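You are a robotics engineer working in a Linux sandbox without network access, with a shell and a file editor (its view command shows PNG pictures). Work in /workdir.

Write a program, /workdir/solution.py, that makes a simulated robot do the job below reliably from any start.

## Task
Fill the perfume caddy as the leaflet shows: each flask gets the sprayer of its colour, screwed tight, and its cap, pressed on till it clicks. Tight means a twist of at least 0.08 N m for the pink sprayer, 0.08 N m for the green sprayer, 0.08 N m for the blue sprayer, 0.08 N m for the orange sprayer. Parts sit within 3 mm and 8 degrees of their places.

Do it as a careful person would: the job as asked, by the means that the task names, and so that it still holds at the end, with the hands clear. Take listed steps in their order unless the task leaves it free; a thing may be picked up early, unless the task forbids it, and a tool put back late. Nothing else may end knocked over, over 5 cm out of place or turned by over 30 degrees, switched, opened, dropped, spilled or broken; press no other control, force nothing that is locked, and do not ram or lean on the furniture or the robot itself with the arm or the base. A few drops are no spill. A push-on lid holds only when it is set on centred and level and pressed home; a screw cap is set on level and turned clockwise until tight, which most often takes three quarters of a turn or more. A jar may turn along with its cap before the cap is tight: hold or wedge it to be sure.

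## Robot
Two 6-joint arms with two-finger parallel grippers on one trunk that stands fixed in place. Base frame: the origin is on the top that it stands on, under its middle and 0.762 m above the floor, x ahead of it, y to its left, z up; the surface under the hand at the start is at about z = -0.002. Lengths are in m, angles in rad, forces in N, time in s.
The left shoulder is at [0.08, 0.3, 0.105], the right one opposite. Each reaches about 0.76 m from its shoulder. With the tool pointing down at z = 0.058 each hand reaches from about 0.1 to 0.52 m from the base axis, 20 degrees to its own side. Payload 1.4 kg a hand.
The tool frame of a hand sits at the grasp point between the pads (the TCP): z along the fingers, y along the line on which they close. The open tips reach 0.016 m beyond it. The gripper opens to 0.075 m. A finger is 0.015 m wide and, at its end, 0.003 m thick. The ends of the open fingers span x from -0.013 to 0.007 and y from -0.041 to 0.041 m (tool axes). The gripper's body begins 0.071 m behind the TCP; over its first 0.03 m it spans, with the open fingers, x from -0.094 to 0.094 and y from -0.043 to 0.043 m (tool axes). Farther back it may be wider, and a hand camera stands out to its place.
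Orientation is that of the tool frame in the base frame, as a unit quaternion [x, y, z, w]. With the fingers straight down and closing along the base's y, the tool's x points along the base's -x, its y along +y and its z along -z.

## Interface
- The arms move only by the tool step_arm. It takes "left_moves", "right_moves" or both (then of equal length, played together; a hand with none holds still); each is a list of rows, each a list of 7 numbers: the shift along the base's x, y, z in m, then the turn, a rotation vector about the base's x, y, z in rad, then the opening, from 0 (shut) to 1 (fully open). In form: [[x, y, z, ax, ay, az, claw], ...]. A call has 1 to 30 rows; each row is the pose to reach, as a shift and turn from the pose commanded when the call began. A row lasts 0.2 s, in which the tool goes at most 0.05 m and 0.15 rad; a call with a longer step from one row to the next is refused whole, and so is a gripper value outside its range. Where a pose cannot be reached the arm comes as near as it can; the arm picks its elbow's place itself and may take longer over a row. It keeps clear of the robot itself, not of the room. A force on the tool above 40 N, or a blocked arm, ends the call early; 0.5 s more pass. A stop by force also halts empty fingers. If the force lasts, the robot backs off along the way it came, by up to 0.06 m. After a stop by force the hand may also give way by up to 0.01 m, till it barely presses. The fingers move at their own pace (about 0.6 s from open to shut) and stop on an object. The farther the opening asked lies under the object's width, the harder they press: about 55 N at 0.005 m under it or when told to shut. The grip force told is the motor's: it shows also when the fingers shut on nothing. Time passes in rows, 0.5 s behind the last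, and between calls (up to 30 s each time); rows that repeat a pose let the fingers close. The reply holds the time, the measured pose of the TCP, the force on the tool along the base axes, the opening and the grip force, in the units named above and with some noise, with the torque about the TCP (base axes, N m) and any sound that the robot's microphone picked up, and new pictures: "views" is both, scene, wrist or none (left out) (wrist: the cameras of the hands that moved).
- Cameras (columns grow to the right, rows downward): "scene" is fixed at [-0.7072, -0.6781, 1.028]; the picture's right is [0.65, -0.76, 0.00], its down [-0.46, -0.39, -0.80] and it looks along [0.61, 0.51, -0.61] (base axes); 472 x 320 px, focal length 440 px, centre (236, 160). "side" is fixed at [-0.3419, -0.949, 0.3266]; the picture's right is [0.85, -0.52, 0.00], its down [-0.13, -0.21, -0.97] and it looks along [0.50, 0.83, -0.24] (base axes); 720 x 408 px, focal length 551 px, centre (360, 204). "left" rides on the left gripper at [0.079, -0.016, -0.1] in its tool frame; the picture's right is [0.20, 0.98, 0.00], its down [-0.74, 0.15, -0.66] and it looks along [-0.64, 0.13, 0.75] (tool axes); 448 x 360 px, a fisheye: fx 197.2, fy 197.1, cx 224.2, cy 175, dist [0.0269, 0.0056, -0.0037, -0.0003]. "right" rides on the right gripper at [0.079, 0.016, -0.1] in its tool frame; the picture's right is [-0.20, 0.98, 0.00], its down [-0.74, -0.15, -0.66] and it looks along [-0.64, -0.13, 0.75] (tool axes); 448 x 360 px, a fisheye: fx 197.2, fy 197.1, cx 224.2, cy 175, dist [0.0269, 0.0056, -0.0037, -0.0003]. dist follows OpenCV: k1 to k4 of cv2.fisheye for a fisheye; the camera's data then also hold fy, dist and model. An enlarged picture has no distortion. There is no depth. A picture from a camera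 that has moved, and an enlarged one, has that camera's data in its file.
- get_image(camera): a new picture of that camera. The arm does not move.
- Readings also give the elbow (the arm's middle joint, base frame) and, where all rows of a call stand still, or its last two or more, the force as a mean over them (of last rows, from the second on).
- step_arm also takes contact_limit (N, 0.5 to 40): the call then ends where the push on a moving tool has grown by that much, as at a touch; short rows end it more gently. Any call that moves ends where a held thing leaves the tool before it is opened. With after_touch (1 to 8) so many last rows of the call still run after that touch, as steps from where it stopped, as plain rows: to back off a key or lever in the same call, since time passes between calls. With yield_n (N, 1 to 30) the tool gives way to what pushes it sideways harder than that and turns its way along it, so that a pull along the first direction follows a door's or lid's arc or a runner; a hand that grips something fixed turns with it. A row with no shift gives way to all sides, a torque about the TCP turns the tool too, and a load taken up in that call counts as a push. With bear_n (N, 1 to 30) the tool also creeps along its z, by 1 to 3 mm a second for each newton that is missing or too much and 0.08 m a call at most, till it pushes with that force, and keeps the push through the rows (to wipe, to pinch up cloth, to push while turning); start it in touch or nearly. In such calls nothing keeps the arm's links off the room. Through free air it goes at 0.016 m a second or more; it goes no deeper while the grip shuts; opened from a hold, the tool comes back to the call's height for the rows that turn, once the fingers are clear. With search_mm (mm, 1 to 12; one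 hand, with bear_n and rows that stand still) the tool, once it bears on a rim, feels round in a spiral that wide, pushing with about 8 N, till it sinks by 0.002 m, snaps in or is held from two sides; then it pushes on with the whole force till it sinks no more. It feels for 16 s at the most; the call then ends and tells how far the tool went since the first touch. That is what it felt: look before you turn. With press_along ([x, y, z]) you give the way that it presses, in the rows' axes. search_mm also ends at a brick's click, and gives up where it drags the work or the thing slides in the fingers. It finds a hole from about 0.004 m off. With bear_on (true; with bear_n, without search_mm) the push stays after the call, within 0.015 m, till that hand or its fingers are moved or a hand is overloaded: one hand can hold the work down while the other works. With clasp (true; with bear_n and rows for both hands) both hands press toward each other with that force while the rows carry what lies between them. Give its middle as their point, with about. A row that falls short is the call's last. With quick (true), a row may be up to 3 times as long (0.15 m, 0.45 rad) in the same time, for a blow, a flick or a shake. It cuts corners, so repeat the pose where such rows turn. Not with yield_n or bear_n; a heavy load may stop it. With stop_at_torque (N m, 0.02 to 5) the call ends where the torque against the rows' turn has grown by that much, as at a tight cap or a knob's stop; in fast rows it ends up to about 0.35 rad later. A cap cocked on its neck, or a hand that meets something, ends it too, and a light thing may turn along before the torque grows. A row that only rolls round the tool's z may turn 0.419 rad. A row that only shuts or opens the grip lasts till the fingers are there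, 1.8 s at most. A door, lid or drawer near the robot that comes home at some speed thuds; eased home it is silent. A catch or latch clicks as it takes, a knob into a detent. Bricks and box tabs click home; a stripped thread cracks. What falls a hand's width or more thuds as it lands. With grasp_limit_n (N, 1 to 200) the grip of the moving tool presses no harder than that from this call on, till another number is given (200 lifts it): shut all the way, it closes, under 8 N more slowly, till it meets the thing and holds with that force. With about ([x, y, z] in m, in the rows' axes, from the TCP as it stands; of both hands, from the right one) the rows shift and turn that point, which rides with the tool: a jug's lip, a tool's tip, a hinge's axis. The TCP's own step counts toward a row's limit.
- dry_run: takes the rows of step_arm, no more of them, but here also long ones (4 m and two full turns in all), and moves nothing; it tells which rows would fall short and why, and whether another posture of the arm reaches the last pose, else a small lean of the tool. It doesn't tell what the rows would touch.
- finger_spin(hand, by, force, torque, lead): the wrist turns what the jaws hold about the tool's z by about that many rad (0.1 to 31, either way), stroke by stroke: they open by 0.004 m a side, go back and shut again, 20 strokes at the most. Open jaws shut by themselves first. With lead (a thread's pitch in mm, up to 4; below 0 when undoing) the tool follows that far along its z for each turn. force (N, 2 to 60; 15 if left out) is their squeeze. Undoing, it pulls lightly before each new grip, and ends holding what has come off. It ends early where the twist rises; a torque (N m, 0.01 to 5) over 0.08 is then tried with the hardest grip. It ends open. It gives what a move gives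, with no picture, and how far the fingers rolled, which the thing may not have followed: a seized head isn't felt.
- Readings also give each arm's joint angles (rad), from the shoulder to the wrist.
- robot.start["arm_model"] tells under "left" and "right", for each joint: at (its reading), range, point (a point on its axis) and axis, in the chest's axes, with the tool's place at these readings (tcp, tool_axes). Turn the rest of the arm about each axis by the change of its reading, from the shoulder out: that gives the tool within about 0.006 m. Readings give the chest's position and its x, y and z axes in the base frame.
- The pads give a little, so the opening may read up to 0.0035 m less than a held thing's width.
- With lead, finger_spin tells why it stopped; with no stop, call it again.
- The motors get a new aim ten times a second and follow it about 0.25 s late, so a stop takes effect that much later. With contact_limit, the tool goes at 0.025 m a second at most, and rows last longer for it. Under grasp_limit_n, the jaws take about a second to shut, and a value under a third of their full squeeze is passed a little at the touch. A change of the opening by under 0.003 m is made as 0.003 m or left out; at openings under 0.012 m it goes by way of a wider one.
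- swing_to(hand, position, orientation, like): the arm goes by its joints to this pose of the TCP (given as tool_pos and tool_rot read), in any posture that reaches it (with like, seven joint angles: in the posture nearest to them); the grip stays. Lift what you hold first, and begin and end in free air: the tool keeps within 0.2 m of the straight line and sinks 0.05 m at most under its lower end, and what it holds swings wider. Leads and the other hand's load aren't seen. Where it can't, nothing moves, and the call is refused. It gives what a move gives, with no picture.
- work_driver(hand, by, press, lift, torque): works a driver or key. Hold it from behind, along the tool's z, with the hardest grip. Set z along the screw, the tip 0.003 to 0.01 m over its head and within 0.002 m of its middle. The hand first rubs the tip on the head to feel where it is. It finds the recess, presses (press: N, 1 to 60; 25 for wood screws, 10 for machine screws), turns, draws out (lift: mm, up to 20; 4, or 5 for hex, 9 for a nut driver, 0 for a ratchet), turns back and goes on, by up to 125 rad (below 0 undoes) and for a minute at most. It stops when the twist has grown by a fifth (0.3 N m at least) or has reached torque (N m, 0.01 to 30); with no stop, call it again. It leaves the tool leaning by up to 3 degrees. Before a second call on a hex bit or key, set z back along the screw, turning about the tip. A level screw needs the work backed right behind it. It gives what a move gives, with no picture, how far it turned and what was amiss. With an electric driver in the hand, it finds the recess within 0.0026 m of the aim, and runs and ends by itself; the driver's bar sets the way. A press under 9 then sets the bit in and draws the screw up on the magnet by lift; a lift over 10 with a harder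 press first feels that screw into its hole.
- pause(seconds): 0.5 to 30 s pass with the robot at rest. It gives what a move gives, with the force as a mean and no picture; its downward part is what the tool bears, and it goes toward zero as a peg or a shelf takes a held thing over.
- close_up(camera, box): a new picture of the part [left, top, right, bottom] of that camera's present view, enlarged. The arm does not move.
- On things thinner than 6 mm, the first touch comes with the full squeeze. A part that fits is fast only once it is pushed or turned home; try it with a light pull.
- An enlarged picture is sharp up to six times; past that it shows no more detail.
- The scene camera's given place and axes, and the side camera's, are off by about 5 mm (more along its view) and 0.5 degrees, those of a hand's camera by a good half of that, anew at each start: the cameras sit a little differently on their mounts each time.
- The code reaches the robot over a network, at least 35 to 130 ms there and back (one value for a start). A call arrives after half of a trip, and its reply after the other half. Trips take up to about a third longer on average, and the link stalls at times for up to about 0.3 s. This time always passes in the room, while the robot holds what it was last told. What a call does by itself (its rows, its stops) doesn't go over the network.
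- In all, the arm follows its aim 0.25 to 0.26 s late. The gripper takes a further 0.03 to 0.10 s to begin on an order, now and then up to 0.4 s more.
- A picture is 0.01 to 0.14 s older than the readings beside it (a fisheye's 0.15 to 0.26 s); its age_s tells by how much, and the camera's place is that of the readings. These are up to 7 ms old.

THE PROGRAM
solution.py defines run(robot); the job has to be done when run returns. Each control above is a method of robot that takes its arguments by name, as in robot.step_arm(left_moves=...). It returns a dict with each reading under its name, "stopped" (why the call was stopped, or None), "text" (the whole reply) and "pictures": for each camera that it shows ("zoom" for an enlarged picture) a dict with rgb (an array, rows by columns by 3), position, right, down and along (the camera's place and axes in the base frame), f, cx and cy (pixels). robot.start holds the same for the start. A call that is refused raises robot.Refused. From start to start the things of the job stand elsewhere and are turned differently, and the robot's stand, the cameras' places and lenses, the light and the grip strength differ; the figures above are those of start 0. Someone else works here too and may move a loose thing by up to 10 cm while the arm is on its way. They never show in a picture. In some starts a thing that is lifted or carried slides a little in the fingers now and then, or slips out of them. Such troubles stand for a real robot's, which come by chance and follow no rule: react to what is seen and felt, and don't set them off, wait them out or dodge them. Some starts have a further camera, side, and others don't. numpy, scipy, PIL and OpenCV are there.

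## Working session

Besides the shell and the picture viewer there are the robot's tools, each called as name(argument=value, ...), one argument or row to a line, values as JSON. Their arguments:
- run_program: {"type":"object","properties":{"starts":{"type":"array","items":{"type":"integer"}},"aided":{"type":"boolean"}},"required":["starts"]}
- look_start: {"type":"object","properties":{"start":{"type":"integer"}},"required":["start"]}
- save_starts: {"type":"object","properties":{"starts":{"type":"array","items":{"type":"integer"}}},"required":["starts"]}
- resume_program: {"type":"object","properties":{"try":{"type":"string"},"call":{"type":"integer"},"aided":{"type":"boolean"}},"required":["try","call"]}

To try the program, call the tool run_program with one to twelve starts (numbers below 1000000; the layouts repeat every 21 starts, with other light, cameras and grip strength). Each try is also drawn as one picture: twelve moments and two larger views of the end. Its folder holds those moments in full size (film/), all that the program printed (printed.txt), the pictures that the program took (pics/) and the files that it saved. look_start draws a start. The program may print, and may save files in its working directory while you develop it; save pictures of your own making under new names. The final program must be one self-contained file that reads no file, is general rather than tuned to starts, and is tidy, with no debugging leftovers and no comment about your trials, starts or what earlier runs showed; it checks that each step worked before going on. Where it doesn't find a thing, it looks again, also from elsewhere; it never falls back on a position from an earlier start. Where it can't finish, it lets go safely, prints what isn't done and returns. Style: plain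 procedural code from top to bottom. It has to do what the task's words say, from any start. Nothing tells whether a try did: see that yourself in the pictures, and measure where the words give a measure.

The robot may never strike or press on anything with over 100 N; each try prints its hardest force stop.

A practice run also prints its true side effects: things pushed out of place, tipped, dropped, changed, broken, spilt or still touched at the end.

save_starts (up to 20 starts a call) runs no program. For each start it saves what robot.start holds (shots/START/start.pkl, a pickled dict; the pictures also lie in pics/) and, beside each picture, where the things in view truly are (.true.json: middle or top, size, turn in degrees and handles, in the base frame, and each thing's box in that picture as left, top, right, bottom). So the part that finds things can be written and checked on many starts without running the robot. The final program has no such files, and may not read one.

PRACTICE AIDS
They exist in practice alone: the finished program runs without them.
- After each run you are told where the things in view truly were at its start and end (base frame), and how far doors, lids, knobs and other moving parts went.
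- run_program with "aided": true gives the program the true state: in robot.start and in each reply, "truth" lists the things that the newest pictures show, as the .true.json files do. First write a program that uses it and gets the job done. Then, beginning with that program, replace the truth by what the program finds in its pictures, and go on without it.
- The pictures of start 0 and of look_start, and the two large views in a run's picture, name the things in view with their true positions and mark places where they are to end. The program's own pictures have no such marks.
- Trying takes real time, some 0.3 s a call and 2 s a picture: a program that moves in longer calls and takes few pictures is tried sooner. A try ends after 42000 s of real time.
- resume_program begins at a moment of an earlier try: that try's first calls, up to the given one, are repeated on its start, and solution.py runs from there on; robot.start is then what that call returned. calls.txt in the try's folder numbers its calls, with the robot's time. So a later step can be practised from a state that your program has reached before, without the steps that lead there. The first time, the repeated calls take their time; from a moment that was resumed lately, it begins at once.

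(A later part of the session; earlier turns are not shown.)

```bash
cd /workdir && cat src/01_base.py src/02_arm.py
```

```text
"""Fills the perfume caddy as its leaflet shows.

The arms first survey the table and calibrate themselves on their own pictures. Then the
flasks, the sprayers, the caps, the funnel and the dropper are set in, in the leaflet's
order. Poses are 4x4 matrices in the base frame; lengths are in m and angles in rad.
"""
from types import SimpleNamespace as Record

import cv2
import numpy as np
from scipy import ndimage
from scipy.linalg import block_diag
from scipy.spatial import ConvexHull, cKDTree
from scipy.spatial.transform import Rotation

MM = 0.001
DEG = np.pi / 180
X, Y, Z = np.eye(3)
RANDOM = np.random.default_rng(0)


# ---------------------------------------------------------------- geometry

def rot(vector):
    """Rotation matrices of rotation vectors."""
    vector = np.asarray(vector, float)
    return Rotation.from_rotvec(vector.reshape(-1, 3)).as_matrix().reshape(vector.shape + (3,))


def turn(axis, angle):
    return rot(np.multiply.outer(angle, axis))


def rotvec(matrix):
    return Rotation.from_matrix(matrix).as_rotvec()


def frame(position=(0, 0, 0), rotation=np.eye(3)):
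    position = np.asarray(position, float)
    pose = np.zeros(np.broadcast_shapes(position.shape[:-1], rotation.shape[:-2]) + (4, 4))
    pose[..., :3, :3], pose[..., :3, 3], pose[..., 3, 3] = rotation, position, 1
    return pose


def invert(pose):
    back = np.swapaxes(pose[..., :3, :3], -1, -2)
    return frame(-(back @ pose[..., :3, 3:])[..., 0], back)


def to_world(pose, points):
    """Points given in a pose's axes; several poses give a set of points each."""
    return np.asarray(points, float) @ np.swapaxes(pose[..., :3, :3], -1, -2) + (pose[..., None, :3, 3] if pose.ndim > 2 else pose[:3, 3])


def to_local(pose, points):
    return (np.asarray(points, float) - pose[:3, 3]) @ pose[:3, :3]


def shifted(pose, shift):
    return frame(pose[..., :3, 3] + shift, pose[..., :3, :3])


def nudged(pose, step):
    """The pose shifted by step[:3] and turned about its own origin by step[3:]."""
    return frame(pose[..., :3, 3] + step[..., :3], rot(step[..., 3:]) @ pose[..., :3, :3])


def difference(pose, reference):
    """The step that nudges the reference to the pose."""
    spin = rotvec(pose[..., :3, :3] @ np.swapaxes(reference[..., :3, :3], -1, -2))
    return np.concatenate([pose[..., :3, 3] - reference[..., :3, 3], spin], -1)


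def norm(vectors):
    return np.sqrt(dot(vectors, vectors))


def unit(vectors):
    return vectors / (norm(vectors)[..., None] + 1e-12)


def dot(a, b):
    return np.einsum("...i,...i->...", a, b)


def heading(vector):
    return np.arctan2(vector[..., 1], vector[..., 0])


def wrap(angle, period=2 * np.pi):
    return (angle + period / 2) % period - period / 2


def ramp(value, low, high):
    return np.clip((value - low) / (high - low), 0, 1)


def grid(*axes):
    return np.stack(np.meshgrid(*axes, indexing="ij"), -1)


def search(worth, *ranges, count=1500):
    """The best values within the ranges, and their worth, by random trials that narrow down."""
    low, high = np.transpose(ranges)
    trials = RANDOM.uniform(low, high, (count, len(low)))
    for spread in np.geomspace(0.12, 0.02, 5 + count // 1000):
        best = trials[np.argsort(-worth(*trials.T))[:12]]
        changes = spread * (high - low) * RANDOM.normal(size=(12, *best.shape)) * RANDOM.uniform(size=(12, *best.shape))
        trials = np.clip(np.vstack([best, *(best + 2 * changes)]), low, high)
    values = worth(*trials.T)
    return trials[values.argmax()], values.max()


# ---------------------------------------------------------------- arms

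DOWN = np.diag([-1.0, 1.0, -1.0])
SHOULDER_OUT, UPPER_ARM, FOREARM, FOREARM_RISE, WRIST_LINK = 0.02, 0.264, 0.245, 0.06, 0.074
WRIST_TO_TCP = np.array([0.044, 0.0, 0.1663])
FULL_OPENING = 0.075
JOINT_LOW = np.array([-2.5, -1.536, 0.035, -1.536, -1.536, -2.059])
JOINT_HIGH = np.array([2.5, 2.059, 3.054, 1.536, 1.536, 2.059])
JOINT_LAG = np.array([0.22, 0.5, 0.3, 0.22, 0.2, 0.25]) * DEG
JOINT_PLAY = np.array([0.15, 0.03, 0.02, 0.04, 0.06, 0.06]) * DEG
JOINT_STIFFNESS = np.array([80, 80, 80, 10, 10, 10])
JOINT_SLACK = np.array([0.09, 0.06, 0.06, 0.08, 0.09, 0.09]) * DEG

# A calibration holds joint offsets, the camera's and the base's misplacement, and joint flexes.
OFFSETS, MOUNT, BASE, FLEXES = slice(0, 6), slice(6, 12), slice(12, 18), slice(18, 22)
CALIBRATION_UNITS = np.repeat([DEG, DEG, MM, DEG, MM, DEG, 0.001], [3, 3, 3, 3, 3, 3, 4])
CALIBRATION_MEAN = CALIBRATION_UNITS * [0, 0.3, -0.4, 0.7, 0, 0, 0, 0, 0, 0, 0, 0,
                                        2, 0, -3, 0, -0.9, 0, 7, 9, 63, 73]
CALIBRATION_SPREAD = CALIBRATION_UNITS * [0.7, 0.6, 0.7, 3, 2, 3.5, 2.2, 2.2, 2.6, 0.25, 0.25, 0.25,
                                          12, 4, 3, 0.3, 0.4, 0.01, 3, 6, 20, 20]


def tool_pose(position, look=0.0, lean=0.0):
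    """Fingers down and the camera facing the heading `look`; a positive lean raises it."""
    return frame(position, turn(Z, look) @ turn(Y, lean) @ DOWN)


def arm_points(q):
    """Shoulder, elbow, forearm end, wrist centre and wrist link axes, seen from the arm's base."""
    plane = turn(Z, q[..., 0])
    shoulder = plane @ (SHOULDER_OUT * X)
    elbow = shoulder + plane @ turn(Y, q[..., 1]) @ (UPPER_ARM * Z)
    end = elbow + plane @ turn(Y, q[..., 1] + q[..., 2]) @ np.array([-FOREARM_RISE, 0, FOREARM])
    link = plane @ turn(Y, q[..., 1:4].sum(-1) - np.pi)
    return shoulder, elbow, end, end - link @ (WRIST_LINK * Z), link


def forward(base, q):
    *_, wrist, link = arm_points(q)
    rotation = link @ turn(X, -q[..., 4]) @ turn(Z, -q[..., 5]) @ DOWN
    return base @ frame(wrist + rotation @ WRIST_TO_TCP, rotation)


def inverse(base, pose):
    """Joint angles for tool poses; a pose out of reach gives an elbow beyond its range."""
    pose = invert(base) @ pose
    wrist = pose[..., :3, 3] - pose[..., :3, :3] @ WRIST_TO_TCP
    yaw = heading(wrist)
    m = turn(Z, -yaw) @ pose[..., :3, :3] @ DOWN
    pitch = np.arctan2(m[..., 0, 2], m[..., 2, 2])
    swing = np.arcsin(np.clip(m[..., 1, 2], -1, 1))
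    roll = -np.arctan2(m[..., 1, 0], m[..., 1, 1])
    out = norm(wrist[..., :2]) - SHOULDER_OUT + WRIST_LINK * np.sin(pitch)
    up = wrist[..., 2] + WRIST_LINK * np.cos(pitch)
    length = np.hypot(FOREARM, FOREARM_RISE)
    cosine = (out ** 2 + up ** 2 - UPPER_ARM ** 2 - length ** 2) / (2 * UPPER_ARM * length)
    bend = np.arccos(np.clip(cosine, -1, 1))
    lift = np.arctan2(out, up) - np.arctan2(length * np.sin(bend), UPPER_ARM + length * cosine)
    elbow = np.where(cosine > 0.995, -1.0, bend + np.arctan2(FOREARM_RISE, FOREARM))
    return np.stack([yaw, lift, elbow, pitch + np.pi - lift - elbow, swing, roll], -1)


def joint_error(q, calibration):
    """True minus read joint angles: fixed offsets, and flex under the arm's weight."""
    shoulder, elbow, end, wrist, link = arm_points(q)
    hand = (forward(np.eye(4), q) @ np.array([-0.03, 0, -0.09, 1]))[..., :3]
    arms = [hand + 0.6 * end + 1.2 * elbow - 2.8 * shoulder, hand + 0.8 * end - 1.8 * elbow, hand - end, hand - wrist]
    axes = [link[..., 1]] * 3 + [-link[..., 0]]
    moments = np.stack([dot(axis, np.cross(Z, lever)) for axis, lever in zip(axes, arms)], -1)
    error = np.zeros(q.shape) + calibration[OFFSETS]
    error[..., 1:5] += calibration[FLEXES] * moments
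    error[..., 3:5] += 0.06 * DEG * np.tanh(moments[..., 2:] / 0.005)
    return error


def set_calibration(arm, calibration):
    arm.calibration = calibration
    arm.base = nudged(arm.given_base, calibration[BASE])
    arm.mount = nudged(arm.given_mount, calibration[MOUNT])


def as_read(arm, q):
    return q - arm.slack - joint_error(q - arm.calibration[OFFSETS], arm.calibration)


def joint_room(arm, q):
    """How far true joint angles are from the nearest end of their ranges."""
    q = q - arm.calibration[OFFSETS]
    return np.minimum(q - JOINT_LOW, JOINT_HIGH - q).min(-1)


def joints(arm):
    return arm.driven + arm.slack + joint_error(arm.driven, arm.calibration)


def tool(arm):
    return forward(arm.base, joints(arm))


def aim(arm):
    """The pose at which the tool is meant to be."""
    q = inverse(arm.given_base, arm.command) - arm.lag
    return forward(arm.base, q + arm.slack + joint_error(q, arm.calibration))


def read_pose(reply, name):
    return frame(reply[name + "_tool_pos"], Rotation.from_quat(reply[name + "_tool_rot"]).as_matrix())


def make_arm(robot, name):
    start = robot.start
    points, lens = start["arm_model"][name]["point"], start["pictures"][name]
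    base = frame(np.round(np.add(start["chest position"], [*points[0][:2], points[1][2]]), 3))
    side, pose = np.sign(base[1, 3]), read_pose(start, name)
    camera_axes = rot(rotvec(np.transpose([lens["right"], lens["down"], lens["along"]])))
    arm = Record(robot=robot, name=name, side=side, lens=lens, given_base=base,
                 given_mount=frame([0.079, -side * 0.016, -0.1], pose[:3, :3].T @ camera_axes),
                 belief=CALIBRATION_MEAN, doubt=np.diag(CALIBRATION_SPREAD ** 2), command=pose,
                 driven=inverse(base, pose), lag=np.zeros(6), slack=np.zeros(6), opening=FULL_OPENING, held=None,
                 way_out=None, clicked=False)
    set_calibration(arm, CALIBRATION_MEAN)
    take_readings(arm, start)
    return arm


def take_readings(arm, reply):
    arm.reading = read_pose(reply, arm.name)
    arm.q = inverse(arm.given_base, arm.reading)
    arm.driven = np.clip(arm.driven, arm.q - JOINT_PLAY, arm.q + JOINT_PLAY)
    arm.width = reply[arm.name + "_width"]
    arm.force = np.array(reply[arm.name + "_force"])
    arm.torque = np.array(reply[arm.name + "_wrist_torque"])
    arm.posture, arm.time = list(reply[arm.name + "_joint angles"]), reply["time"]
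    arm.clicked |= "snap" in reply["text"] or "click" in reply["text"]
    carry_along(arm)


def carry_along(arm):
    if arm.held:
        arm.held.pose = tool(arm) @ arm.grip


def send(arm, poses, opening=None, **options):
    """Commands poses (as the arm reads them), one a row. Returns why it stopped, or None."""
    arm.opening = arm.opening if opening is None else float(np.clip(opening, 0, FULL_OPENING))
    for first in range(0, len(poses), 20):
        batch = np.array(poses[first:first + 20])
        rows = np.c_[difference(batch, arm.command), np.full(len(batch), arm.opening / FULL_OPENING)]
        reply = arm.robot.step_arm(**{arm.name + "_moves": rows.tolist()}, **options)
        if reply["stopped"]:
            for each in (arm, arm.other):
                take_readings(each, reply)
                each.command, each.lag = each.reading, np.zeros(6)
            return reply["stopped"]
        for q in inverse(arm.given_base, batch):
            arm.driven = np.clip(arm.driven, q - JOINT_PLAY - 2 * JOINT_LAG, q + JOINT_PLAY + 2 * JOINT_LAG)
        take_readings(arm, reply)
        arm.command = batch[-1]
        if "out of reach" in reply["text"]:
            hold_here(arm)
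            return "out of reach"
        if "leant on something" in reply["text"]:
            return "the arm leant on something"
    return None


def hold_here(arm):
    """Makes the pose that is read the commanded one, so that later rows start from a known place."""
    try:
        arm.robot.swing_to(hand=arm.name, position=arm.reading[:3, 3].tolist(), like=arm.posture,
                           orientation=Rotation.from_matrix(arm.reading[:3, :3]).as_quat().tolist())
        arm.command, arm.lag = arm.reading, np.zeros(6)
    except arm.robot.Refused:
        if np.abs(inverse(arm.given_base, arm.command) - arm.q).max() > DEG:
            arm.command = arm.reading


def follow(arm, path, pace=1.0, **options):
    """Moves through true joint angles, leading each joint by what its friction holds back."""
    knots = np.vstack([inverse(arm.given_base, arm.command) - arm.lag, as_read(arm, np.atleast_2d(path))])
    fine = np.vstack([np.linspace(a, b, 12) for a, b in zip(knots, knots[1:])])
    poses = forward(arm.given_base, fine)
    steps = difference(poses[1:], poses[:-1])
    cost = np.max([norm(steps[:, :3]) / 0.036, norm(steps[:, 3:]) / 0.11,
                   np.abs(np.diff(fine, axis=0)).max(1) / 0.16], 0) / pace
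    clock = np.r_[0, np.cumsum(cost + 1e-9)]
    ticks = clock[-1] - np.r_[np.arange(0.9, clock[-1], 1.0)[::-1], min(0.3, clock[-1] / 2), 0]
    rows, last = [], knots[0]
    for tick in ticks:
        q = np.array([np.interp(tick, clock, joint) for joint in fine.T])
        most = np.maximum(JOINT_LAG + JOINT_PLAY, np.abs(arm.lag) - 0.2 * np.abs(q - last))
        arm.lag = np.clip(arm.lag + 1.5 * (q - last), -most, most)
        rows.append(np.clip(q + arm.lag, JOINT_LOW + 0.004, JOINT_HIGH - 0.004))
        last = q
    return send(arm, forward(arm.given_base, np.array(rows)), **options)


def pressing(arm, q, force, point):
    """The joint angles to aim for at q, so that a point of the hand bears on something with a force (N)."""
    spot = to_local(forward(arm.base, q), point)
    moves = ((forward(arm.base, q + 1e-6 * np.eye(6)) @ frame(spot))[:, :3, 3] - point) / 1e-6
    return q + moves @ force / JOINT_STIFFNESS


def line(start, end, step=0.01):
    """Poses on the straight way from start to end, without the start."""
    change = difference(end, start)
    count = int(max(norm(change[:3]), 0.1 * norm(change[3:])) / step) + 1
    return nudged(start, np.outer(np.arange(1, count + 1) / count, change))
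```

```bash
cd /workdir && cat src/08_room.py
```

```text
# ---------------------------------------------------------------- keeping clear

def finger_balls():
    """Rows of (x, y, z, radius) in mm that fill a finger."""
    balls, z = [], 14.5
    while z > -62:
        back, thickness = [np.interp(z, *np.array(FINGER_SECTIONS)[::-1, [0, k]].T) for k in (1, 2)]
        radius, step = thickness / 2, max(3.2, 0.6 * thickness)
        balls += [(x, radius, z, radius + 0.03 * (16 - z))
                  for x in np.linspace(back + radius, 7 - radius, int((7 - back - thickness) / step) + 2)]
        z -= step
    return np.array(balls)


FINGER_BALLS = finger_balls() * MM
PALM_BALLS = MM * np.vstack([np.c_[box(np.linspace(-80, 0, 6), np.linspace(-35, 35, 5), (-77,)), np.full(30, 13)],
                             [(-44, 0, z, 35) for z in (-105, -130, -155, -180)], [(-78, 0, -100, 23)]])


def hand_balls(arm, width):
    camera = np.linspace((87, -17 * arm.side, -110, 21), (0, -17 * arm.side, -135, 14), 6) * MM
    return np.vstack([PALM_BALLS, camera, *[(FINGER_BALLS + (0, width / 2, 0, 0)) * (1, side, 1, 1) for side in (-1, 1)]])


def part_balls(part, pose):
    """Balls that fill a part, with the part at this pose."""
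    balls = []
    for piece in part.solids[:3]:
        low, high = piece.corners[:, 2].min(), piece.corners[:, 2].max()
        radius = norm(piece.corners[:, :2]).max()
        ball = min(radius, 5 * MM, (high - low) / 2)
        heights = np.linspace(low + ball, high - ball, int((high - low) / (6 * MM)) + 1)
        points = lathe(*[(radius - ball, z) for z in heights], sides=8 if radius > ball else 1)
        balls.append(np.c_[to_world(pose, points), np.full(len(points), ball)])
    return np.vstack(balls)


def limb_balls(arm, q):
    """Middles and radii of balls along the wrist, the forearm and the upper arm."""
    shoulder, elbow, end, wrist, link = arm_points(q)
    middles = np.concatenate([np.linspace(wrist + 0.063 * link[..., 0], wrist, 3), [(wrist + end) / 2 + 0.035 * link[..., 0]],
                              np.linspace(end, elbow, 8), np.linspace(elbow, shoulder, 7), [shoulder - 0.03 * Z]])
    return to_world(arm.base, np.moveaxis(middles, 0, -2)), np.repeat([0.04, 0.042, 0.048], [4, 8, 8])


def arm_balls(arm, q, balls):
    """Middles and radii of the balls of a whole arm, given those that ride with its tool."""
    limbs, radii = limb_balls(arm, q)
    return np.concatenate([to_world(forward(arm.base, q), balls[:, :3]), limbs], -2), np.r_[balls[:, 3], radii]


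def room_around(world, points, radii, bodies, enough=0.02):
    """How far balls are from the table, the clutter and the bodies, up to `enough`."""
    local = to_local(world.origin, points)
    room = np.minimum(local[:, 2] - TABLE_TOP * MM, norm(points[:, :2]) - 0.07) - radii
    cells = np.round((local - SPACE_LOW) / CELL).astype(int)
    inside = np.flatnonzero(((cells >= 0) & (cells < world.room.shape)).all(1))
    room[inside] = np.minimum(room[inside], world.room[tuple(cells[inside].T)] - radii[inside])
    lows, highs = [np.ascontiguousarray(local.T + way * (radii + enough)) for way in (-1, 1)]
    least, most = lows.min(1), highs.max(1)
    for body in bodies:
        pose = invert(world.origin) @ body.pose
        for pieces in [body.solids] if body.radius < 0.1 else [[piece] for piece in body.solids if not piece.flat]:
            corners = to_world(pose, np.vstack([piece.corners for piece in pieces]))
            low, high = corners.min(0), corners.max(0)
            if (least < high).all() and (most > low).all():
                near = np.flatnonzero(((lows < high[:, None]) & (highs > low[:, None])).all(0))
                apart = distance(Record(pose=pose, solids=pieces), local[near]) - radii[near]
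                room[near] = np.minimum(room[near], apart)
    return np.minimum(room, enough)


def room_for(world, balls, poses, bodies):
    """For each pose, the least room around balls that ride with it."""
    middles = to_world(poses, balls[:, :3])
    room = room_around(world, middles.reshape(-1, 3), np.resize(balls[:, 3], middles.size // 3), bodies)
    return room.reshape(middles.shape[:-1]).min(-1)


PARKING_ROOM = make_body("parking room", [solid(box((-190, 320), (-80, 80), (-110, 450)), spacing=0)])


def parking_room(arm):
    """The room that the arm takes up while it waits, turned away from the work."""
    return placed(PARKING_ROOM, arm.base @ frame(rotation=turn(Z, 65 * DEG * arm.side)))


def parking_joints(arm):
    return inverse(arm.base, parking_room(arm).pose @ tool_pose([0.17, 0, 0.045]))


def riding_balls(arm):
    balls = hand_balls(arm, max(arm.width, arm.opening))
    return np.vstack([balls, part_balls(arm.held, arm.grip)]) if arm.held else balls


def ease(q):
    """How far the arm is from an awkward posture: stretched, drawn over its base, or with the hand high or upturned."""
    pose, wrist = forward(np.eye(4), q), arm_points(q)[3]
    out = dot(wrist, turn(Z, q[:, 0])[..., 0])
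    return np.min([0.2 * (q[:, 2] - 0.4), out - 0.06, 0.17 - pose[:, 2, 3], -0.1 * pose[:, 2, 2]], 0)


def clearance(world, arm, q, balls, bodies, other=None):
    """For each row of joint angles, how far the arm stays from the things, itself and the other arm."""
    room = np.full(len(q), -0.05)
    possible = joint_room(arm, q) > -0.1
    if possible.any():
        middles, radii = arm_balls(arm, q[possible], balls)
        around = room_around(world, middles.reshape(-1, 3), np.tile(radii, len(middles)), bodies).reshape(-1, len(radii))
        if other:
            centres, sizes = arm_balls(other, joints(other), riding_balls(other))
            for size in np.unique(np.ceil(sizes / 0.012)):
                alike = np.ceil(sizes / 0.012) == size
                apart, _ = cKDTree(centres[alike]).query(middles, distance_upper_bound=0.1 + sizes[alike].max())
                around = np.minimum(around, apart - radii - sizes[alike].max() - 0.025)
        outer = np.r_[0:len(PALM_BALLS) + 6, len(balls) - 1:len(balls) + 3]
        own = norm(middles[:, outer, None] - middles[:, None, -7:]) - radii[outer, None] - radii[-7:]
        room[possible] = np.min([around.min(1), own.min((1, 2)), ease(q[possible])], 0)
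    return room


def span(change):
    """About how far a change of the joint angles moves the hand."""
    return norm(change * [0.35, 0.35, 0.35, 0.25, 0.18, 0.13])


def plan_path(world, arm, goal):
    """Joint angles to pass through on a clear way to the goal, or None.

    Two random trees grow from the ends till they meet, and the way found is pulled taut. The margin
    that is kept widens from what the ends have, so that the hand can leave and enter tight places.
    """
    ends = np.array([joints(arm), goal])
    around = riding_balls(arm), others_than(world, arm.held), arm.other
    at_ends = clearance(world, arm, ends, *around) - 1.5 * MM
    low, high = JOINT_LOW + arm.calibration[OFFSETS] + 0.06, JOINT_HIGH + arm.calibration[OFFSETS] - 0.06

    def clear_stretch(start, end):
        q = np.linspace(start, end, int(span(end - start) / 0.008) + 2)[1:]
        needed = np.minimum(margin, (at_ends + 10 * margin * span(q[:, None] - ends)).min(1))
        count = np.cumprod(clearance(world, arm, q, *around) >= needed).sum()
        return q[:count], count == len(q)

    def taut(way):
        path = way[:1]
        while len(way) > 1:
            way = way[next(k for k in range(len(way))[::-1] if k == 1 or clear_stretch(way[0], way[k])[1]):]
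            path.append(way[0])
        for k in 16 * list(range(1, len(path) - 1)):
            before, after = path[k - 1], path[k + 1]
            nearer = path[k] + (before + (after - before) * RANDOM.uniform() - path[k]) * RANDOM.uniform(0, 1, 6) ** 2
            if span(nearer - [before, after]).sum() < span(path[k] - [before, after]).sum() \
                    and clear_stretch(before, nearer)[1] and clear_stretch(nearer, after)[1]:
                path[k] = nearer
        return path

    for margin in (0.019, 0.012, 0.006):
        trees = [[[ends[0]]], [[ends[1]]]]
        for tried in range(200):
            aim = ends[0] + (goal - ends[0]) * np.clip(RANDOM.uniform(-0.5, 1.5) + RANDOM.normal(0, 0.2, 6), 0, 1)
            aim = np.clip(aim + RANDOM.normal(0, 0.15 + tried / 400, 6) - 0.2 * np.eye(6)[1], low, high) if tried else goal
            for tree in trees if tried % 2 == 0 else trees[::-1]:
                branch = min(tree, key=lambda each: span(each[-1] - aim))
                stretch, whole = clear_stretch(branch[-1], aim)
                aim = stretch[-1 if whole else len(stretch) * 2 // 3] if len(stretch) else branch[-1]
                tree.append(branch + [aim])
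            if whole:
                return taut(taut(trees[0][-1] + trees[1][-1][-2::-1]))[1:]
    return None
```

```bash
cd /workdir && cat src/09_grips.py src/12_job.py
```

```text
# ---------------------------------------------------------------- choosing grips

HOPELESS, DETOUR = -100.0, -14.0
FINGER_GAP = 5 * MM
PITCHES = np.arange(-80, 81, 5) * DEG


def make_hold(lowest, best, highest, width, cost=0, swivel=0.0, lean=1.1):
    """A stretch of a part's axis to hold it by, and its width there (mm). The closing pads may swivel the part."""
    return Record(heights=(lowest * MM, highest * MM), best=best * MM, width=width * MM, cost=cost, swivel=swivel,
                  lean=lean, opening=(width + 18 * swivel) * MM + 2 * FINGER_GAP)


HOLDS = dict(flask=[make_hold(4, 10, 19, 28)],
             sprayer=[make_hold(-3, 0, 5, 21.8), make_hold(15, 17, 20, 13, 4), make_hold(-51, -25, -17, 3.2, 4),
                      make_hold(-46, -25, -20, 3.2, 8, 0.7)],
             cap=[make_hold(-2, 3, 11, 25.1)],
             funnel=[make_hold(12, 13.5, 15.5, 6.1), make_hold(-12, -10.5, -9, 32, 3)],
             dropper=[make_hold(0, 2.5, 4, 17), make_hold(14, 18, 23, 13.2, 4)])
FIRM_HOLD = make_hold(-2, -1, 0, 21.8, lean=0.1)
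# Height of a part's origin over the caddy when it is in place, and how far it goes in (mm).
SEATED = dict(flask=12, sprayer=50.5, cap=67.2, funnel=18, dropper=5.3)
ENTRY = dict(flask=22, sprayer=49.5, cap=14, funnel=7, dropper=21.2)
# Ways to rest on the board: the tilt of the part's axis, and how far off it the part may be let go (degrees).
RESTS = dict(flask=[(0, 8), (90, 20), (-90, 20)], sprayer=[(90, 25), (-90, 25)], cap=[(0, 20), (90, 25), (-90, 25)],
             funnel=[(0, 45)], dropper=[(90, 30), (-90, 30)])


def tipping(part, pitch):
    """For each way to rest: how far the held part has to be tipped for the hand to clear the board, and the cost."""
    tilts, allowed = np.transpose(RESTS[part.kind]) * DEG
    lean = wrap(np.add.outer(pitch, tilts))
    tips = np.clip(lean, -42 * DEG, 24 * DEG) - lean
    return tips, 10 * (tips / allowed) ** 2


def bearer(world, part):
    """What the part goes into or onto."""
    kind = dict(sprayer="flask", cap="sprayer").get(part.kind)
    return next((each for each in world.parts if (each.kind, each.colour) == (kind, part.colour)), world.caddy)


def seat(world, part):
    """Where the leaflet wants the part."""
    x, y = (POCKETS[part.colour], 0) if part.colour else BOSS if part.kind == "funnel" else HOLE
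    if getattr(bearer(world, part), "seated", False):
        x, y, _ = to_local(world.caddy.pose, bearer(world, part).pose[:3, 3]) / MM
    return world.caddy.pose @ frame(np.array([x, y, SEATED[part.kind]]) * MM)


def spun(part, poses, spin):
    """The poses turned about the part's axis, as far as its shape allows."""
    return poses @ frame(rotation=turn(Z, spin - wrap(spin, np.pi / 2) * (part.kind == "flask")))


def gripping(poses, height, depth, lean, skew):
    """Tool poses that close along y of the part's poses, with the fingertips `depth` past its axis."""
    across = poses[..., :3, 1]
    ahead = unit(np.cross(across, Z))
    axes = np.stack([ahead, across, np.cross(ahead, across)], -1) @ turn(X, skew) @ turn(Y, lean) @ DOWN
    point = poses[..., :3, 3] + poses[..., :3, 2] * np.expand_dims(height, -1)
    return frame(point, axes) @ frame(np.multiply.outer(depth - 16 * MM, Z) - MM * X)


def pitch_in_hand(tools, poses):
    return np.arctan2(dot(tools[..., :3, 0], poses[..., :3, 2]), -dot(tools[..., :3, 2], poses[..., :3, 2]))


def stroke_worth(world, arm, part, tools, ways, opening):
    """How easily the open hand gets to the tool poses from the ends of the ways, and back."""
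    q = inverse(arm.base, shifted(tools, 2 * MM * Z + ways * np.linspace(0, 1, 9)[:, None, None] ** 1.3))
    spare = joint_room(arm, q).min(0)
    rooms = np.zeros(q.shape[:2]) + np.where((spare > 0.06) & (tools[:, 2, 2] < -0.3), 20, -40 + 10 * spare)
    balls, others = hand_balls(arm, opening), others_than(world, part) + [parking_room(arm.other)]
    for k in range(len(q)):
        hopeful = rooms.min(0) > -4
        rooms[k, hopeful] = clearance(world, arm, q[k, hopeful], balls, others) / MM
    room = rooms.min(0)
    return (np.interp(room, (-80, -4, -3.9, 0, 2, 7), (-200, -55, -30, -8, -3, 0)) + 0.15 * np.minimum(rooms[-1] - 16, 0)
            - 3 * ramp(spare, 0.3, 0.05) - 3 * np.arccos(np.clip(-tools[:, 2, 2], -1, 1)) ** 2)


def seating(world, arm, part, grips, width):
    """For each pose of the part in the hand: the worth of the best way to seat it, and its spin."""
    spins = np.arange(0, 360, 90 if part.kind == "flask" else 10 if len(grips) > 1 else 3) * DEG
    tools = spun(part, seat(world, part), spins) @ invert(grips)[:, None]
    worth = stroke_worth(world, arm, part, tools.reshape(-1, 4, 4), (ENTRY[part.kind] + 12) * MM * Z, width + 2 * FINGER_GAP)
    worth = worth.reshape(len(grips), -1)
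    return worth.max(1), spins[worth.argmax(1)]


def seating_by_pitch(world, arm, part, hold):
    worth, _ = seating(world, arm, part, invert(gripping(np.eye(4), hold.best, 6 * MM, PITCHES, 0)), hold.width)
    return ndimage.minimum_filter1d(worth, 3) / 4 + 3 * worth / 4 + HOPELESS * (hold.width < 5 * MM)


def in_a_hole(part):
    return part.kind == "sprayer" and part.pose[2, 2] > 0.9


def stuck_beside_hole(world, part):
    """For a sprayer that stands on a stand but off its hole, the direction from the hole to it; else zero."""
    offsets = (part.pose[:3, 3] - to_world(world.board.pose, np.multiply(STANDS[:4], MM))) * (1, 1, 0)
    return in_a_hole(part) * unit(offsets[(norm(offsets) > 3 * MM) & (norm(offsets) < 17 * MM)].sum(0))


def best_pick(world, arm, part, hold, count):
    """The best way for the arm to take the part by this hold."""
    onward, others, load = seating_by_pitch(world, arm, part, hold), others_than(world, part), part_balls(part, np.eye(4))
    wider = Record(pose=np.eye(4), solids=[piece for piece in part.solids if np.ptp(piece.corners[:, 1]) > hold.width + 2 * MM])
    pads = hand_balls(arm, hold.width)
    pads, loose = pads[norm(pads[:, :3]) < 0.06], not in_a_hole(part)

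    def stroke(height, depth, spin, lean, skew, slant, length, swivel):
        point = frame(part.pose[:3, 3] + np.multiply.outer(height, part.pose[:3, 2]))
        poses = point @ frame(rotation=turn(Z, swivel)) @ invert(point) @ spun(part, part.pose, spin)
        ways = -gripping(poses, 0, 0, slant, skew)[..., :3, 2] * length[..., None]
        return poses, gripping(poses, height, depth, lean, skew), ways

    def worth(*values):
        (poses, tools, ways), (height, depth, _, _, skew, slant, length, swivel) = stroke(*values), values
        pitch, slope = pitch_in_hand(tools, poses), np.abs(tools[:, 2, 1])
        total = np.maximum(np.interp(pitch, PITCHES, onward, HOPELESS, HOPELESS), DETOUR - tipping(part, pitch)[1].min(1))
        total -= (hold.cost + 2 * ((height - hold.best) / np.ptp(hold.heights)) ** 2 + 0.5 * (6 - depth / MM) + 14 * np.abs(skew)
                  + 4 * slant ** 2 + 30 * (0.075 - length) + 4 * swivel ** 2 + 12 * slope ** 2 - HOPELESS * (slope > 0.65))
        for failed in part.failed_picks:
            total -= 10 * (failed.arm is arm) * ramp(norm(difference(tools, failed.tool) * np.repeat([10, 1], 3)), 0.6, 0.2)
        good = total > HOPELESS
        total[good] += stroke_worth(world, arm, part, tools[good], ways[good], hold.opening)
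        good = total > max(total.max() - 25, HOPELESS)
        if good.any():
            room = room_for(world, load, shifted(poses[good], ways[good] * np.linspace(0, 1, 9)[:, None, None]), others) / MM
            total[good] += 2 * loose * np.minimum(room.min(0) - room_now, 0) + 0.2 * np.minimum(room[-1] - 14, 0)
            if wider.solids:
                gaps = distance(wider, to_world(invert(poses[good]) @ tools[good], pads[:, :3])) - pads[:, 3]
                total[good] += 2 * np.minimum(gaps.min(1) / MM - 2, 0)
        return np.where(good, total, total - 25)

    room_now = room_for(world, load, part.pose, others) / MM
    values, total = search(worth, hold.heights, (3.5 * MM, 6 * MM), (-3.5, 3.5), (-hold.lean, hold.lean),
                           np.multiply((-0.45, 0.45), loose and part.kind != "flask"), np.multiply((-0.9, 0.9), loose),
                           (0.035 if loose else 0.055, 0.075), (-hold.swivel, hold.swivel), count=count)
    _, pose, way = stroke(*values)
    return Record(arm=arm, hold=hold, height=values[0], tool=pose, way=way, worth=total, values=values)


def choose_pick(world, part):
    """The best way to take the part. Lesser holds and a longer search are tried only where they could win."""
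    best = Record(worth=HOPELESS)
    for count, enough in ((1500, -3), (9000, DETOUR - 7)):
        for hold in [FIRM_HOLD] if stuck_beside_hole(world, part).any() else HOLDS[part.kind]:
            for arm in world.arms:
                if best.worth < enough - hold.cost and norm(part.pose[:3, 3] - arm.base[:3, 3]) < 0.66:
                    best = max(best, best_pick(world, arm, part, hold, count), key=lambda pick: pick.worth)
    return best


def choose_stopover(world, arm):
    """A free place on the board for the held part, turned so that it can be taken to its seat from there."""
    part, hold = arm.held, HOLDS[arm.held.kind][0]
    tips, costs = tipping(part, pitch_in_hand(np.eye(4), arm.grip))
    rest = np.argmin(costs + 3 * (np.arange(len(costs)) > 0))
    tilt, first = RESTS[part.kind][rest][0] * DEG, heading(arm.grip[1, :3]) - np.pi / 2
    shadow, others = part_balls(part, frame(rotation=turn(Y, tilt))) * (1, 1, 0, 0) + (0, 0, 20 * MM, 0), others_than(world, part)

    def place(x, y, yaw):
        return world.board.pose @ frame(np.stack([x, y, 0 * x + BOARD_TOP * MM], -1), turn(Z, yaw))

    def resting(x, y, yaw, tip=0):
        posture = turn(Y, tilt + tip)
        return place(x, y, yaw) @ frame(-(part.corners @ posture[2]).min() * Z, posture)

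    def released(x, y, yaw, roll):
        return spun(part, resting(x, y, yaw, tips[rest]), roll - first)

    def worth(x, y, yaw, roll, spin, lean):
        poses = resting(x, y, yaw)
        tools = gripping(spun(part, poses, spin - wrap(spin, np.pi) * (tilt != 0)), hold.best, 6 * MM, lean, 0 * lean)
        total = np.interp(pitch_in_hand(tools, poses), PITCHES, onward, HOPELESS, HOPELESS)
        for user, uses, width in ((taker, tools, hold.width), (arm, released(x, y, yaw, roll) @ invert(arm.grip), arm.width)):
            good = total > -35
            total[~good] += HOPELESS
            total[good] += stroke_worth(world, user, part, uses[good], 0.04 * Z, width + 2 * FINGER_GAP)
        if good.any():
            total[good] += room_for(world, shadow, place(x, y, yaw)[good], others) / MM - 20
        return total

    options = []
    for taker in world.arms:
        onward = seating_by_pitch(world, taker, part, hold)
        options.append(search(worth, (-0.46, 0.28), (-0.06, 0.07), (-3.5, 3.5), (-0.45, 0.45), (-1.57, 4.71), (-0.9, 0.9),
                              count=9000))
    values, total = max(options, key=lambda option: option[1])
    return Record(released=released(*values[:4]), resting=resting(*values[:3]), worth=total)


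# ---------------------------------------------------------------- the job

MOST_TRIES, MOST_SECONDS = 7, 6000


def finished(part):
    return part.seated and (part.fast or part.kind not in ("sprayer", "cap"))


def next_part(world):
    """The first part in the leaflet's order that isn't done and can be worked on."""
    for part in world.parts:
        base = bearer(world, part)
        if not finished(part) and part.tries < MOST_TRIES and (base is world.caddy or finished(base)):
            return part
    return None


def recover(world):
    """Gets both hands empty and out of tight places."""
    for arm in world.arms:
        if arm.opening < MM and not (arm.held and holds_on(arm)):
            let_go(arm)
        withdraw(arm)
    for arm in world.arms:
        if arm.held:
            put_down(world, arm)


def work_on(world, part):
    part.tries += 1
    recover(world)
    check_rig(world)
    bring(world, part)
    if part.kind == "sprayer" and not part.fast:
        screw(world, part)
    if part.kind == "cap" and not part.fast:
        press(world, part)


def look_over(world):
    """Looks whether the topmost parts are still in their places, and under those that aren't."""
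    for part in world.parts[::-1]:
        if part.seated and not any(other.seated and bearer(world, other) is part for other in world.parts):
            part.seated = inspect(world, part) and in_place(world, part)


def attempt(world, step, *arguments):
    """Runs a step and tells whether it went without a setback."""
    try:
        step(world, *arguments)
    except (Setback, ValueError, world.arms[0].robot.Refused) as setback:
        print(f"Setback: {setback}.")
        world.in_doubt = True
        return False
    return True


def run(robot):
    world = survey(robot)
    for _ in range(3):
        while next_part(world) and max(arm.time for arm in world.arms) < MOST_SECONDS:
            attempt(world, work_on, next_part(world))
        if attempt(world, recover) and attempt(world, look_over) and not next_part(world):
            break
    for arm in world.arms:
        attempt(world, park, arm)
    left = [part.name for part in world.parts if not finished(part)]
    print("Not done: " + ", ".join(left) if left else "The caddy is filled.")
```

```bash
cd /workdir && cat src/11_handling.py
```

```text
# ---------------------------------------------------------------- handling the parts

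SQUEEZE, SCREWING_SQUEEZE, HARDEST_SQUEEZE, HARDEST_PRESS = 25, 32, 200, 34
THREAD_PITCH, SCREWED_DOWN, TIGHT_TWIST = 2.4 * MM, 6 * MM, 0.16


def home_in(arm, goal, tolerance=0.8 * MM):
    """Takes out what the joints' friction has left of the way to the goal."""
    for _ in range(3):
        miss = difference(goal, tool(arm))
        if norm(miss[:3] * (1, 1, 0.5)) > tolerance:
            send(arm, [nudged(arm.command, 0.7 * np.clip(miss, -3 * MM, 3 * MM))])
    arm.lag = np.clip(inverse(arm.given_base, arm.command) - as_read(arm, inverse(arm.base, goal)), -DEG, DEG)


def centred(grip, height):
    """A pose in the hand as pads that close at this height of its axis leave it: midway between them."""
    axis, point = grip[:3, 2], to_world(grip, height * Z)
    swing = turn(unit(np.cross(Y, axis)), np.arcsin(axis[1]))
    return frame(point * (1, 0, 1), swing @ grip[:3, :3]) @ frame(-height * Z)


def holds_on(arm):
    return max(arm.hold_width - 4.5 * MM, 0.8 * MM) < arm.width < arm.hold_width + 2.5 * MM


def work_loose(world, arm):
    """Twists a stuck sprayer to and fro, easing it up and outward, till it comes free."""
    part, start, outward = arm.held, arm.held.pose, stuck_beside_hole(world, arm.held)
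    hand = invert(start) @ shifted(tool(arm), (start[2, 3] + 9.5 * MM - tool(arm)[2, 3]) * Z)

    def twisted(stroke, angles):
        return inverse(arm.base, shifted(start, outward * min(stroke / 2, 6) * MM) @ frame(rotation=turn(Z, angles)) @ hand)

    angles = np.arange(-8, 9) * 0.1
    q = twisted(0, angles)
    free = (clearance(world, arm, q, hand_balls(arm, 0.032), others_than(world, part)) > 0) & (joint_room(arm, q) > 0.05)
    stretches = ndimage.label(free | (angles == 0))[0]
    angles = np.sort(sorted(angles[stretches == stretches[8]], key=abs)[:9])
    world.in_doubt = True
    for stroke in range(40):
        q = twisted(stroke, angles[::(-1) ** stroke])
        set_opening(arm, arm.hold_width + 2 * FINGER_GAP)
        straight(arm, forward(arm.base, q[0]))
        home_in(arm, forward(arm.base, q[0]))
        send(arm, [arm.command] * 2, 0, grasp_limit_n=HARDEST_SQUEEZE)
        arm.grip = invert(hand)
        if follow(arm, [pressing(arm, each, 4 * Z + 3 * outward, start[:3, 3]) for each in q], 0.7) or not holds_on(arm):
            break
        if norm(part.pose[:3, 3] - start[:3, 3]) > 18 * MM and part.pose[2, 3] > start[2, 3] + 8 * MM:
            return
    let_go(arm)
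    part.pose = start
    raise Setback(f"the {part.name} is stuck")


def take(world, part):
    """Grips the part and lifts it. Returns the arm that holds it."""
    pick = choose_pick(world, part)
    if pick.worth < -65:
        raise Setback(f"no way to take the {part.name}")
    arm, grip = pick.arm, invert(pick.tool) @ part.pose
    part.failed_picks.append(pick)
    park(world, arm.other)
    set_opening(arm, pick.hold.opening)
    go(world, arm, inverse(arm.base, shifted(pick.tool, pick.way)))
    confirm(world, part, [look(world, arm, surroundings(part, 5 * MM))], (1, 1, 0.3, 3, 3, 8))
    goal = part.pose @ invert(grip)
    arm.way_out, arm.hold_width = shifted(goal, pick.way), pick.hold.width
    if straight(arm, shifted(goal, pick.way * 0.3), 0.3) or straight(arm, shifted(goal, 1.5 * MM * Z), 0.2):
        raise Setback(f"the hand met something on its way to the {part.name}")
    if norm(difference(tool(arm), goal)[:3]) > 6.5 * MM:
        raise Setback(f"the hand didn't get to the {part.name}")
    home_in(arm, shifted(goal, 0.7 * MM * Z))
    send(arm, [arm.command] * 3, 0, grasp_limit_n=SQUEEZE)
    if not holds_on(arm):
        raise Setback(f"the fingers didn't close on the {part.name} as planned")
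    arm.held, arm.grip, part.seated, part.fast = part, centred(invert(tool(arm)) @ part.pose, pick.height), False, False
    if pick.hold is FIRM_HOLD:
        work_loose(world, arm)
    if withdraw(arm) or not holds_on(arm):
        raise Setback(f"the {part.name} didn't come up with the hand")
    part.failed_picks = []
    return arm


def withdraw(arm):
    """Leaves a tight place by the way that the hand came."""
    way_out, arm.way_out = arm.way_out, None
    return way_out is not None and straight(arm, way_out, 0.3)


def let_go(arm):
    set_opening(arm, max(arm.hold_width, arm.width) + 2 * FINGER_GAP)
    arm.held = None
    withdraw(arm)


def check_grip(world, arm, around, witness=False):
    """Measures how the held part sits in the hand. The other hand's camera helps if told to, or if the part has slid."""
    part, expected = arm.held, arm.grip
    points = np.vstack([surroundings(part, 8 * MM), around])
    spread, reaches = np.repeat([1.5 * MM, 0.05], 3), (5 * MM, 3 * MM, 2 * MM)

    def sits_as_expected():
        part.pose = tool(arm) @ expected
        refine(part, part.views, spread, reaches, scenery(world, part))
        moved = norm(spine(part) - spine(placed(part, tool(arm) @ expected))).max()
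        return moved < 2.5 * MM and likeness(part, part.views, scenery(world, part)) > ALIKE + 0.05

    part.views = [look(world, arm, points)]
    if witness or not sits_as_expected():
        watched = to_world(part.pose, np.outer(part.corners[:, 2].min() + np.array([-0.02, 0, 0.015, 0.03]), Z))
        sight = part.views[0].pose[:3, 3] - watched[1]
        if norm(watched[1] - arm.other.base[:3, 3]) < 0.7:
            go(world, arm.other, viewpoint(world, arm.other, watched, scenery(world, part, bearer(world, part)), [sight], 0.35))
            part.views.append(look(world, arm.other, np.vstack([surroundings(part, 14 * MM), around])))
        if not sits_as_expected():
            slides = frame(grid([-6, 0, 6], [0], [-6, 0, 6, 12]).reshape(-1, 1, 3) * MM, turn(Y, np.arange(-30, 31, 10) * DEG))
            poses = (tool(arm) @ frame(10 * MM * Z) @ slides @ frame(-10 * MM * Z) @ expected).reshape(-1, 4, 4)
            part.pose = fit_part(part, [part.pose, *poses], part.views, scenery(world, part)).pose
    arm.grip = invert(tool(arm)) @ part.pose


def put_down(world, arm):
    """Lays the held part where it is easier to take."""
    part = arm.held
    park(world, arm.other)
    stopover = choose_stopover(world, arm)
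    goal = stopover.released @ invert(arm.grip)
    go(world, arm, inverse(arm.base, shifted(goal, 0.04 * Z)))
    check_grip(world, arm, [stopover.resting[:3, 3]])
    arm.way_out = tool(arm)
    goal = rested(world, part, goal @ arm.grip) @ invert(arm.grip)
    straight(arm, shifted(goal, 0.01 * Z), 0.3)
    straight(arm, goal, 0.15)
    let_go(arm)
    part.pose = stopover.resting


def lower(arm, goal, heights):
    """Lowers the hand through the heights over the goal, feeling around where it is held up."""
    drift, angles = np.zeros(3), np.arange(0, 19, 0.8)
    circles = turn(Z, angles)[:, 0] * np.interp(angles, (0, 12, 16, 18.4), (1, 2.8, 2.8, 0))[:, None] * MM
    for height in heights:
        allowed = max(height + 3 * MM, 2 * MM)
        stopped = straight(arm, shifted(goal, height * Z - drift), 0.15)
        if not stopped and difference(tool(arm), goal)[2] > allowed:
            stopped = follow(arm, inverse(arm.base, shifted(goal, circles + (height - 2 * MM) * Z)), 0.06)
        miss = difference(tool(arm), goal)[:3]
        if stopped or miss[2] > allowed:
            return False
        drift = np.clip(drift + 0.3 * miss * (1, 1, 0), -MM, MM)
    return True


def set_in(world, arm):
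    """Brings the held part to its seat and lets go of it there, unless it sits badly in the hand."""
    part, base, entry = arm.held, bearer(world, arm.held), ENTRY[arm.held.kind] * MM
    for tried in range(4):
        (worth,), (spin,) = seating(world, arm, part, arm.grip[None], arm.hold_width)
        if worth < DETOUR - 4:
            break
        park(world, arm.other)
        target = spun(part, seat(world, part), spin)
        go(world, arm, inverse(arm.base, shifted(target, (entry + 14 * MM) * Z) @ invert(arm.grip)))
        check_grip(world, arm, surroundings(placed(part, target), 6 * MM), part.kind == "sprayer" or tried > 0)
        if part.pose[2, 2] < np.cos(5 * DEG):
            continue
        confirm(world, base, part.views, (0.5, 0.5, 0.01, 0.01, 0.01, 2) if base is not world.caddy else [0.01] * 6)
        spin = heading(to_local(frame(rotation=seat(world, part)[:3, :3]), part.pose[:3, 0]))
        goal = spun(part, seat(world, part), spin) @ invert(arm.grip)
        arm.way_out = shifted(goal, (entry + 14 * MM) * Z)
        straight(arm, shifted(goal, (entry + 7 * MM) * Z), 0.15)
        home_in(arm, shifted(goal, (entry + 6 * MM) * Z))
        arm.clicked = False
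        if lower(arm, goal, [*np.arange(entry - 6 * MM, 3 * MM, -9 * MM), -2 * MM]):
            arm.way_out, part.fast = shifted(goal, 0.03 * Z), arm.clicked and part.kind == "cap"
            let_go(arm)
            return True
        if withdraw(arm) or not holds_on(arm):
            raise Setback(f"the {part.name} left the hand over its seat")
    return False


def in_place(world, part):
    miss = to_local(seat(world, part), part.pose[:3, 3])
    low, high = (-8 * MM, 5 * MM) if part.kind == "sprayer" else (-3 * MM, 2 * MM)
    return norm(miss[:2]) < 2.4 * MM and low < miss[2] < high and part.pose[2, 2] > np.cos(6 * DEG)


def bring(world, part):
    """Takes the part to its seat, by way of the board where it has to be gripped anew."""
    for _ in range(5):
        locate(world, part)
        part.seated = in_place(world, part)
        if part.seated:
            return
        for other in world.parts:
            if other.missed > 1 and other.pose is not None:
                locate(world, other)
        arm = take(world, part)
        check_rig(world)
        if not set_in(world, arm):
            put_down(world, arm)
    raise Setback(f"the {part.name} didn't get into its place")


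def twist(arm):
    """The torque in N m with which the wrist turns clockwise, beyond its own friction."""
    return (inverse(arm.given_base, arm.command) - arm.q - 2 * JOINT_LAG)[5] * JOINT_STIFFNESS[5]


def turn_collar(arm, top, facings):
    """One clockwise stroke through the facings, bearing down a little. Tells whether it ended tight."""
    follow(arm, inverse(arm.base, tool_pose(top - 3 * MM * Z, facings[:-6])), 1.1, stop_at_torque=TIGHT_TWIST)
    for facing in np.maximum(heading(-tool(arm)[:3, 0]) - np.arange(1, 5) * 8 * DEG, facings[-1] - 0.04):
        follow(arm, inverse(arm.base, tool_pose(top - 2 * MM * Z, facing)))
        if min(twist(arm), arm.torque[2]) > TIGHT_TWIST:
            return True
    return False


def screw(world, sprayer):
    """Turns the sprayer clockwise by its collar, stroke by stroke, till it is tight."""
    arm, others = nearest_arm(world, sprayer.pose[:3, 3]), others_than(world, sprayer)
    arm.hold_width, facings = HOLDS["sprayer"][0].width, np.arange(170, -170, -5) * DEG
    top, lowest = sprayer.pose[:3, 3] + 12 * MM * Z, seat(world, sprayer)[2, 3] - SCREWED_DOWN + 12 * MM
    q = inverse(arm.base, tool_pose(top, facings))
    free = (clearance(world, arm, q, hand_balls(arm, 0.031), others) > 4 * MM) & (joint_room(arm, q) > 0.12)
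    stretches = ndimage.label(free)[0]
    facings = facings[free & (stretches == np.bincount(stretches, free).argmax())]
    if len(facings) < 12:
        raise Setback(f"no room to turn the {sprayer.name}")
    park(world, arm.other)
    set_opening(arm, arm.hold_width + 2 * FINGER_GAP)
    go(world, arm, inverse(arm.base, tool_pose(top + 0.035 * Z, facings[0])))
    confirm(world, sprayer, [look(world, arm, surroundings(sprayer, 5 * MM))], (1, 1, 0.3, 5, 5, 1))
    top, tight_strokes = np.r_[sprayer.pose[:2, 3], top[2]], 0
    for _ in range(int(24 / np.ptp(facings)) + 2):
        straight(arm, tool_pose(top, facings[0]), 0.3)
        arm.way_out = shifted(tool(arm), 0.035 * Z)
        send(arm, [arm.command] * 2, 0, grasp_limit_n=SCREWING_SQUEEZE)
        if not holds_on(arm):
            raise Setback(f"the fingers didn't close on the {sprayer.name}'s collar")
        tight_strokes = tight_strokes + 1 if turn_collar(arm, top, facings) else 0
        facing = heading(-tool(arm)[:3, 0])
        top[2] = max(top[2] - THREAD_PITCH * (facings[0] - facing) / (2 * np.pi), lowest)
        set_opening(arm, arm.hold_width + 2 * FINGER_GAP)
        arm.way_out = shifted(tool(arm), 0.035 * Z)
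        if tight_strokes == 2:
            break
        follow(arm, inverse(arm.base, tool_pose(top, facings[facings > facing - 0.05][::-1])), 1.1)
        arm.way_out = shifted(tool(arm), 0.035 * Z)
    withdraw(arm)
    locate(world, sprayer)
    if tight_strokes < 2 or to_local(seat(world, sprayer), sprayer.pose[:3, 3])[2] > 1.2 * MM - SCREWED_DOWN:
        raise Setback(f"the {sprayer.name} isn't screwed down tight")
    sprayer.fast = True


def press(world, cap):
    """Presses on the cap with shut fingertips, harder and harder, till it clicks."""
    arm, top = nearest_arm(world, cap.pose[:3, 3]), to_world(cap.pose, 14 * MM * Z)
    tools = tool_pose(top, np.arange(-180, 180, 10) * DEG) @ frame(np.array([-2, 0, -16]) * MM)
    worth = stroke_worth(world, arm, cap, tools, 0.02 * Z, 0) - 3 * span(inverse(arm.base, tools) - joints(arm))
    goal = tools[worth.argmax()]
    park(world, arm.other)
    set_opening(arm, 3 * MM)
    go(world, arm, inverse(arm.base, shifted(goal, 0.02 * Z)))
    confirm(world, cap, [look(world, arm, surroundings(cap, 0.02))], (0.5, 0.5, 0.2, 1, 1, 1))
    arm.way_out, arm.clicked = tool(arm), False
    straight(arm, shifted(goal, 5 * MM * Z), 0.2)
    home_in(arm, shifted(goal, 4 * MM * Z))
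    for force in np.linspace(6, HARDEST_PRESS, 8):
        if follow(arm, pressing(arm, inverse(arm.base, goal), -force * Z, top), 0.2) or arm.clicked:
            break
    follow(arm, inverse(arm.base, goal), 0.5)
    withdraw(arm)
    cap.fast = arm.clicked
    if not cap.fast:
        raise Setback(f"the {cap.name} didn't click")
```

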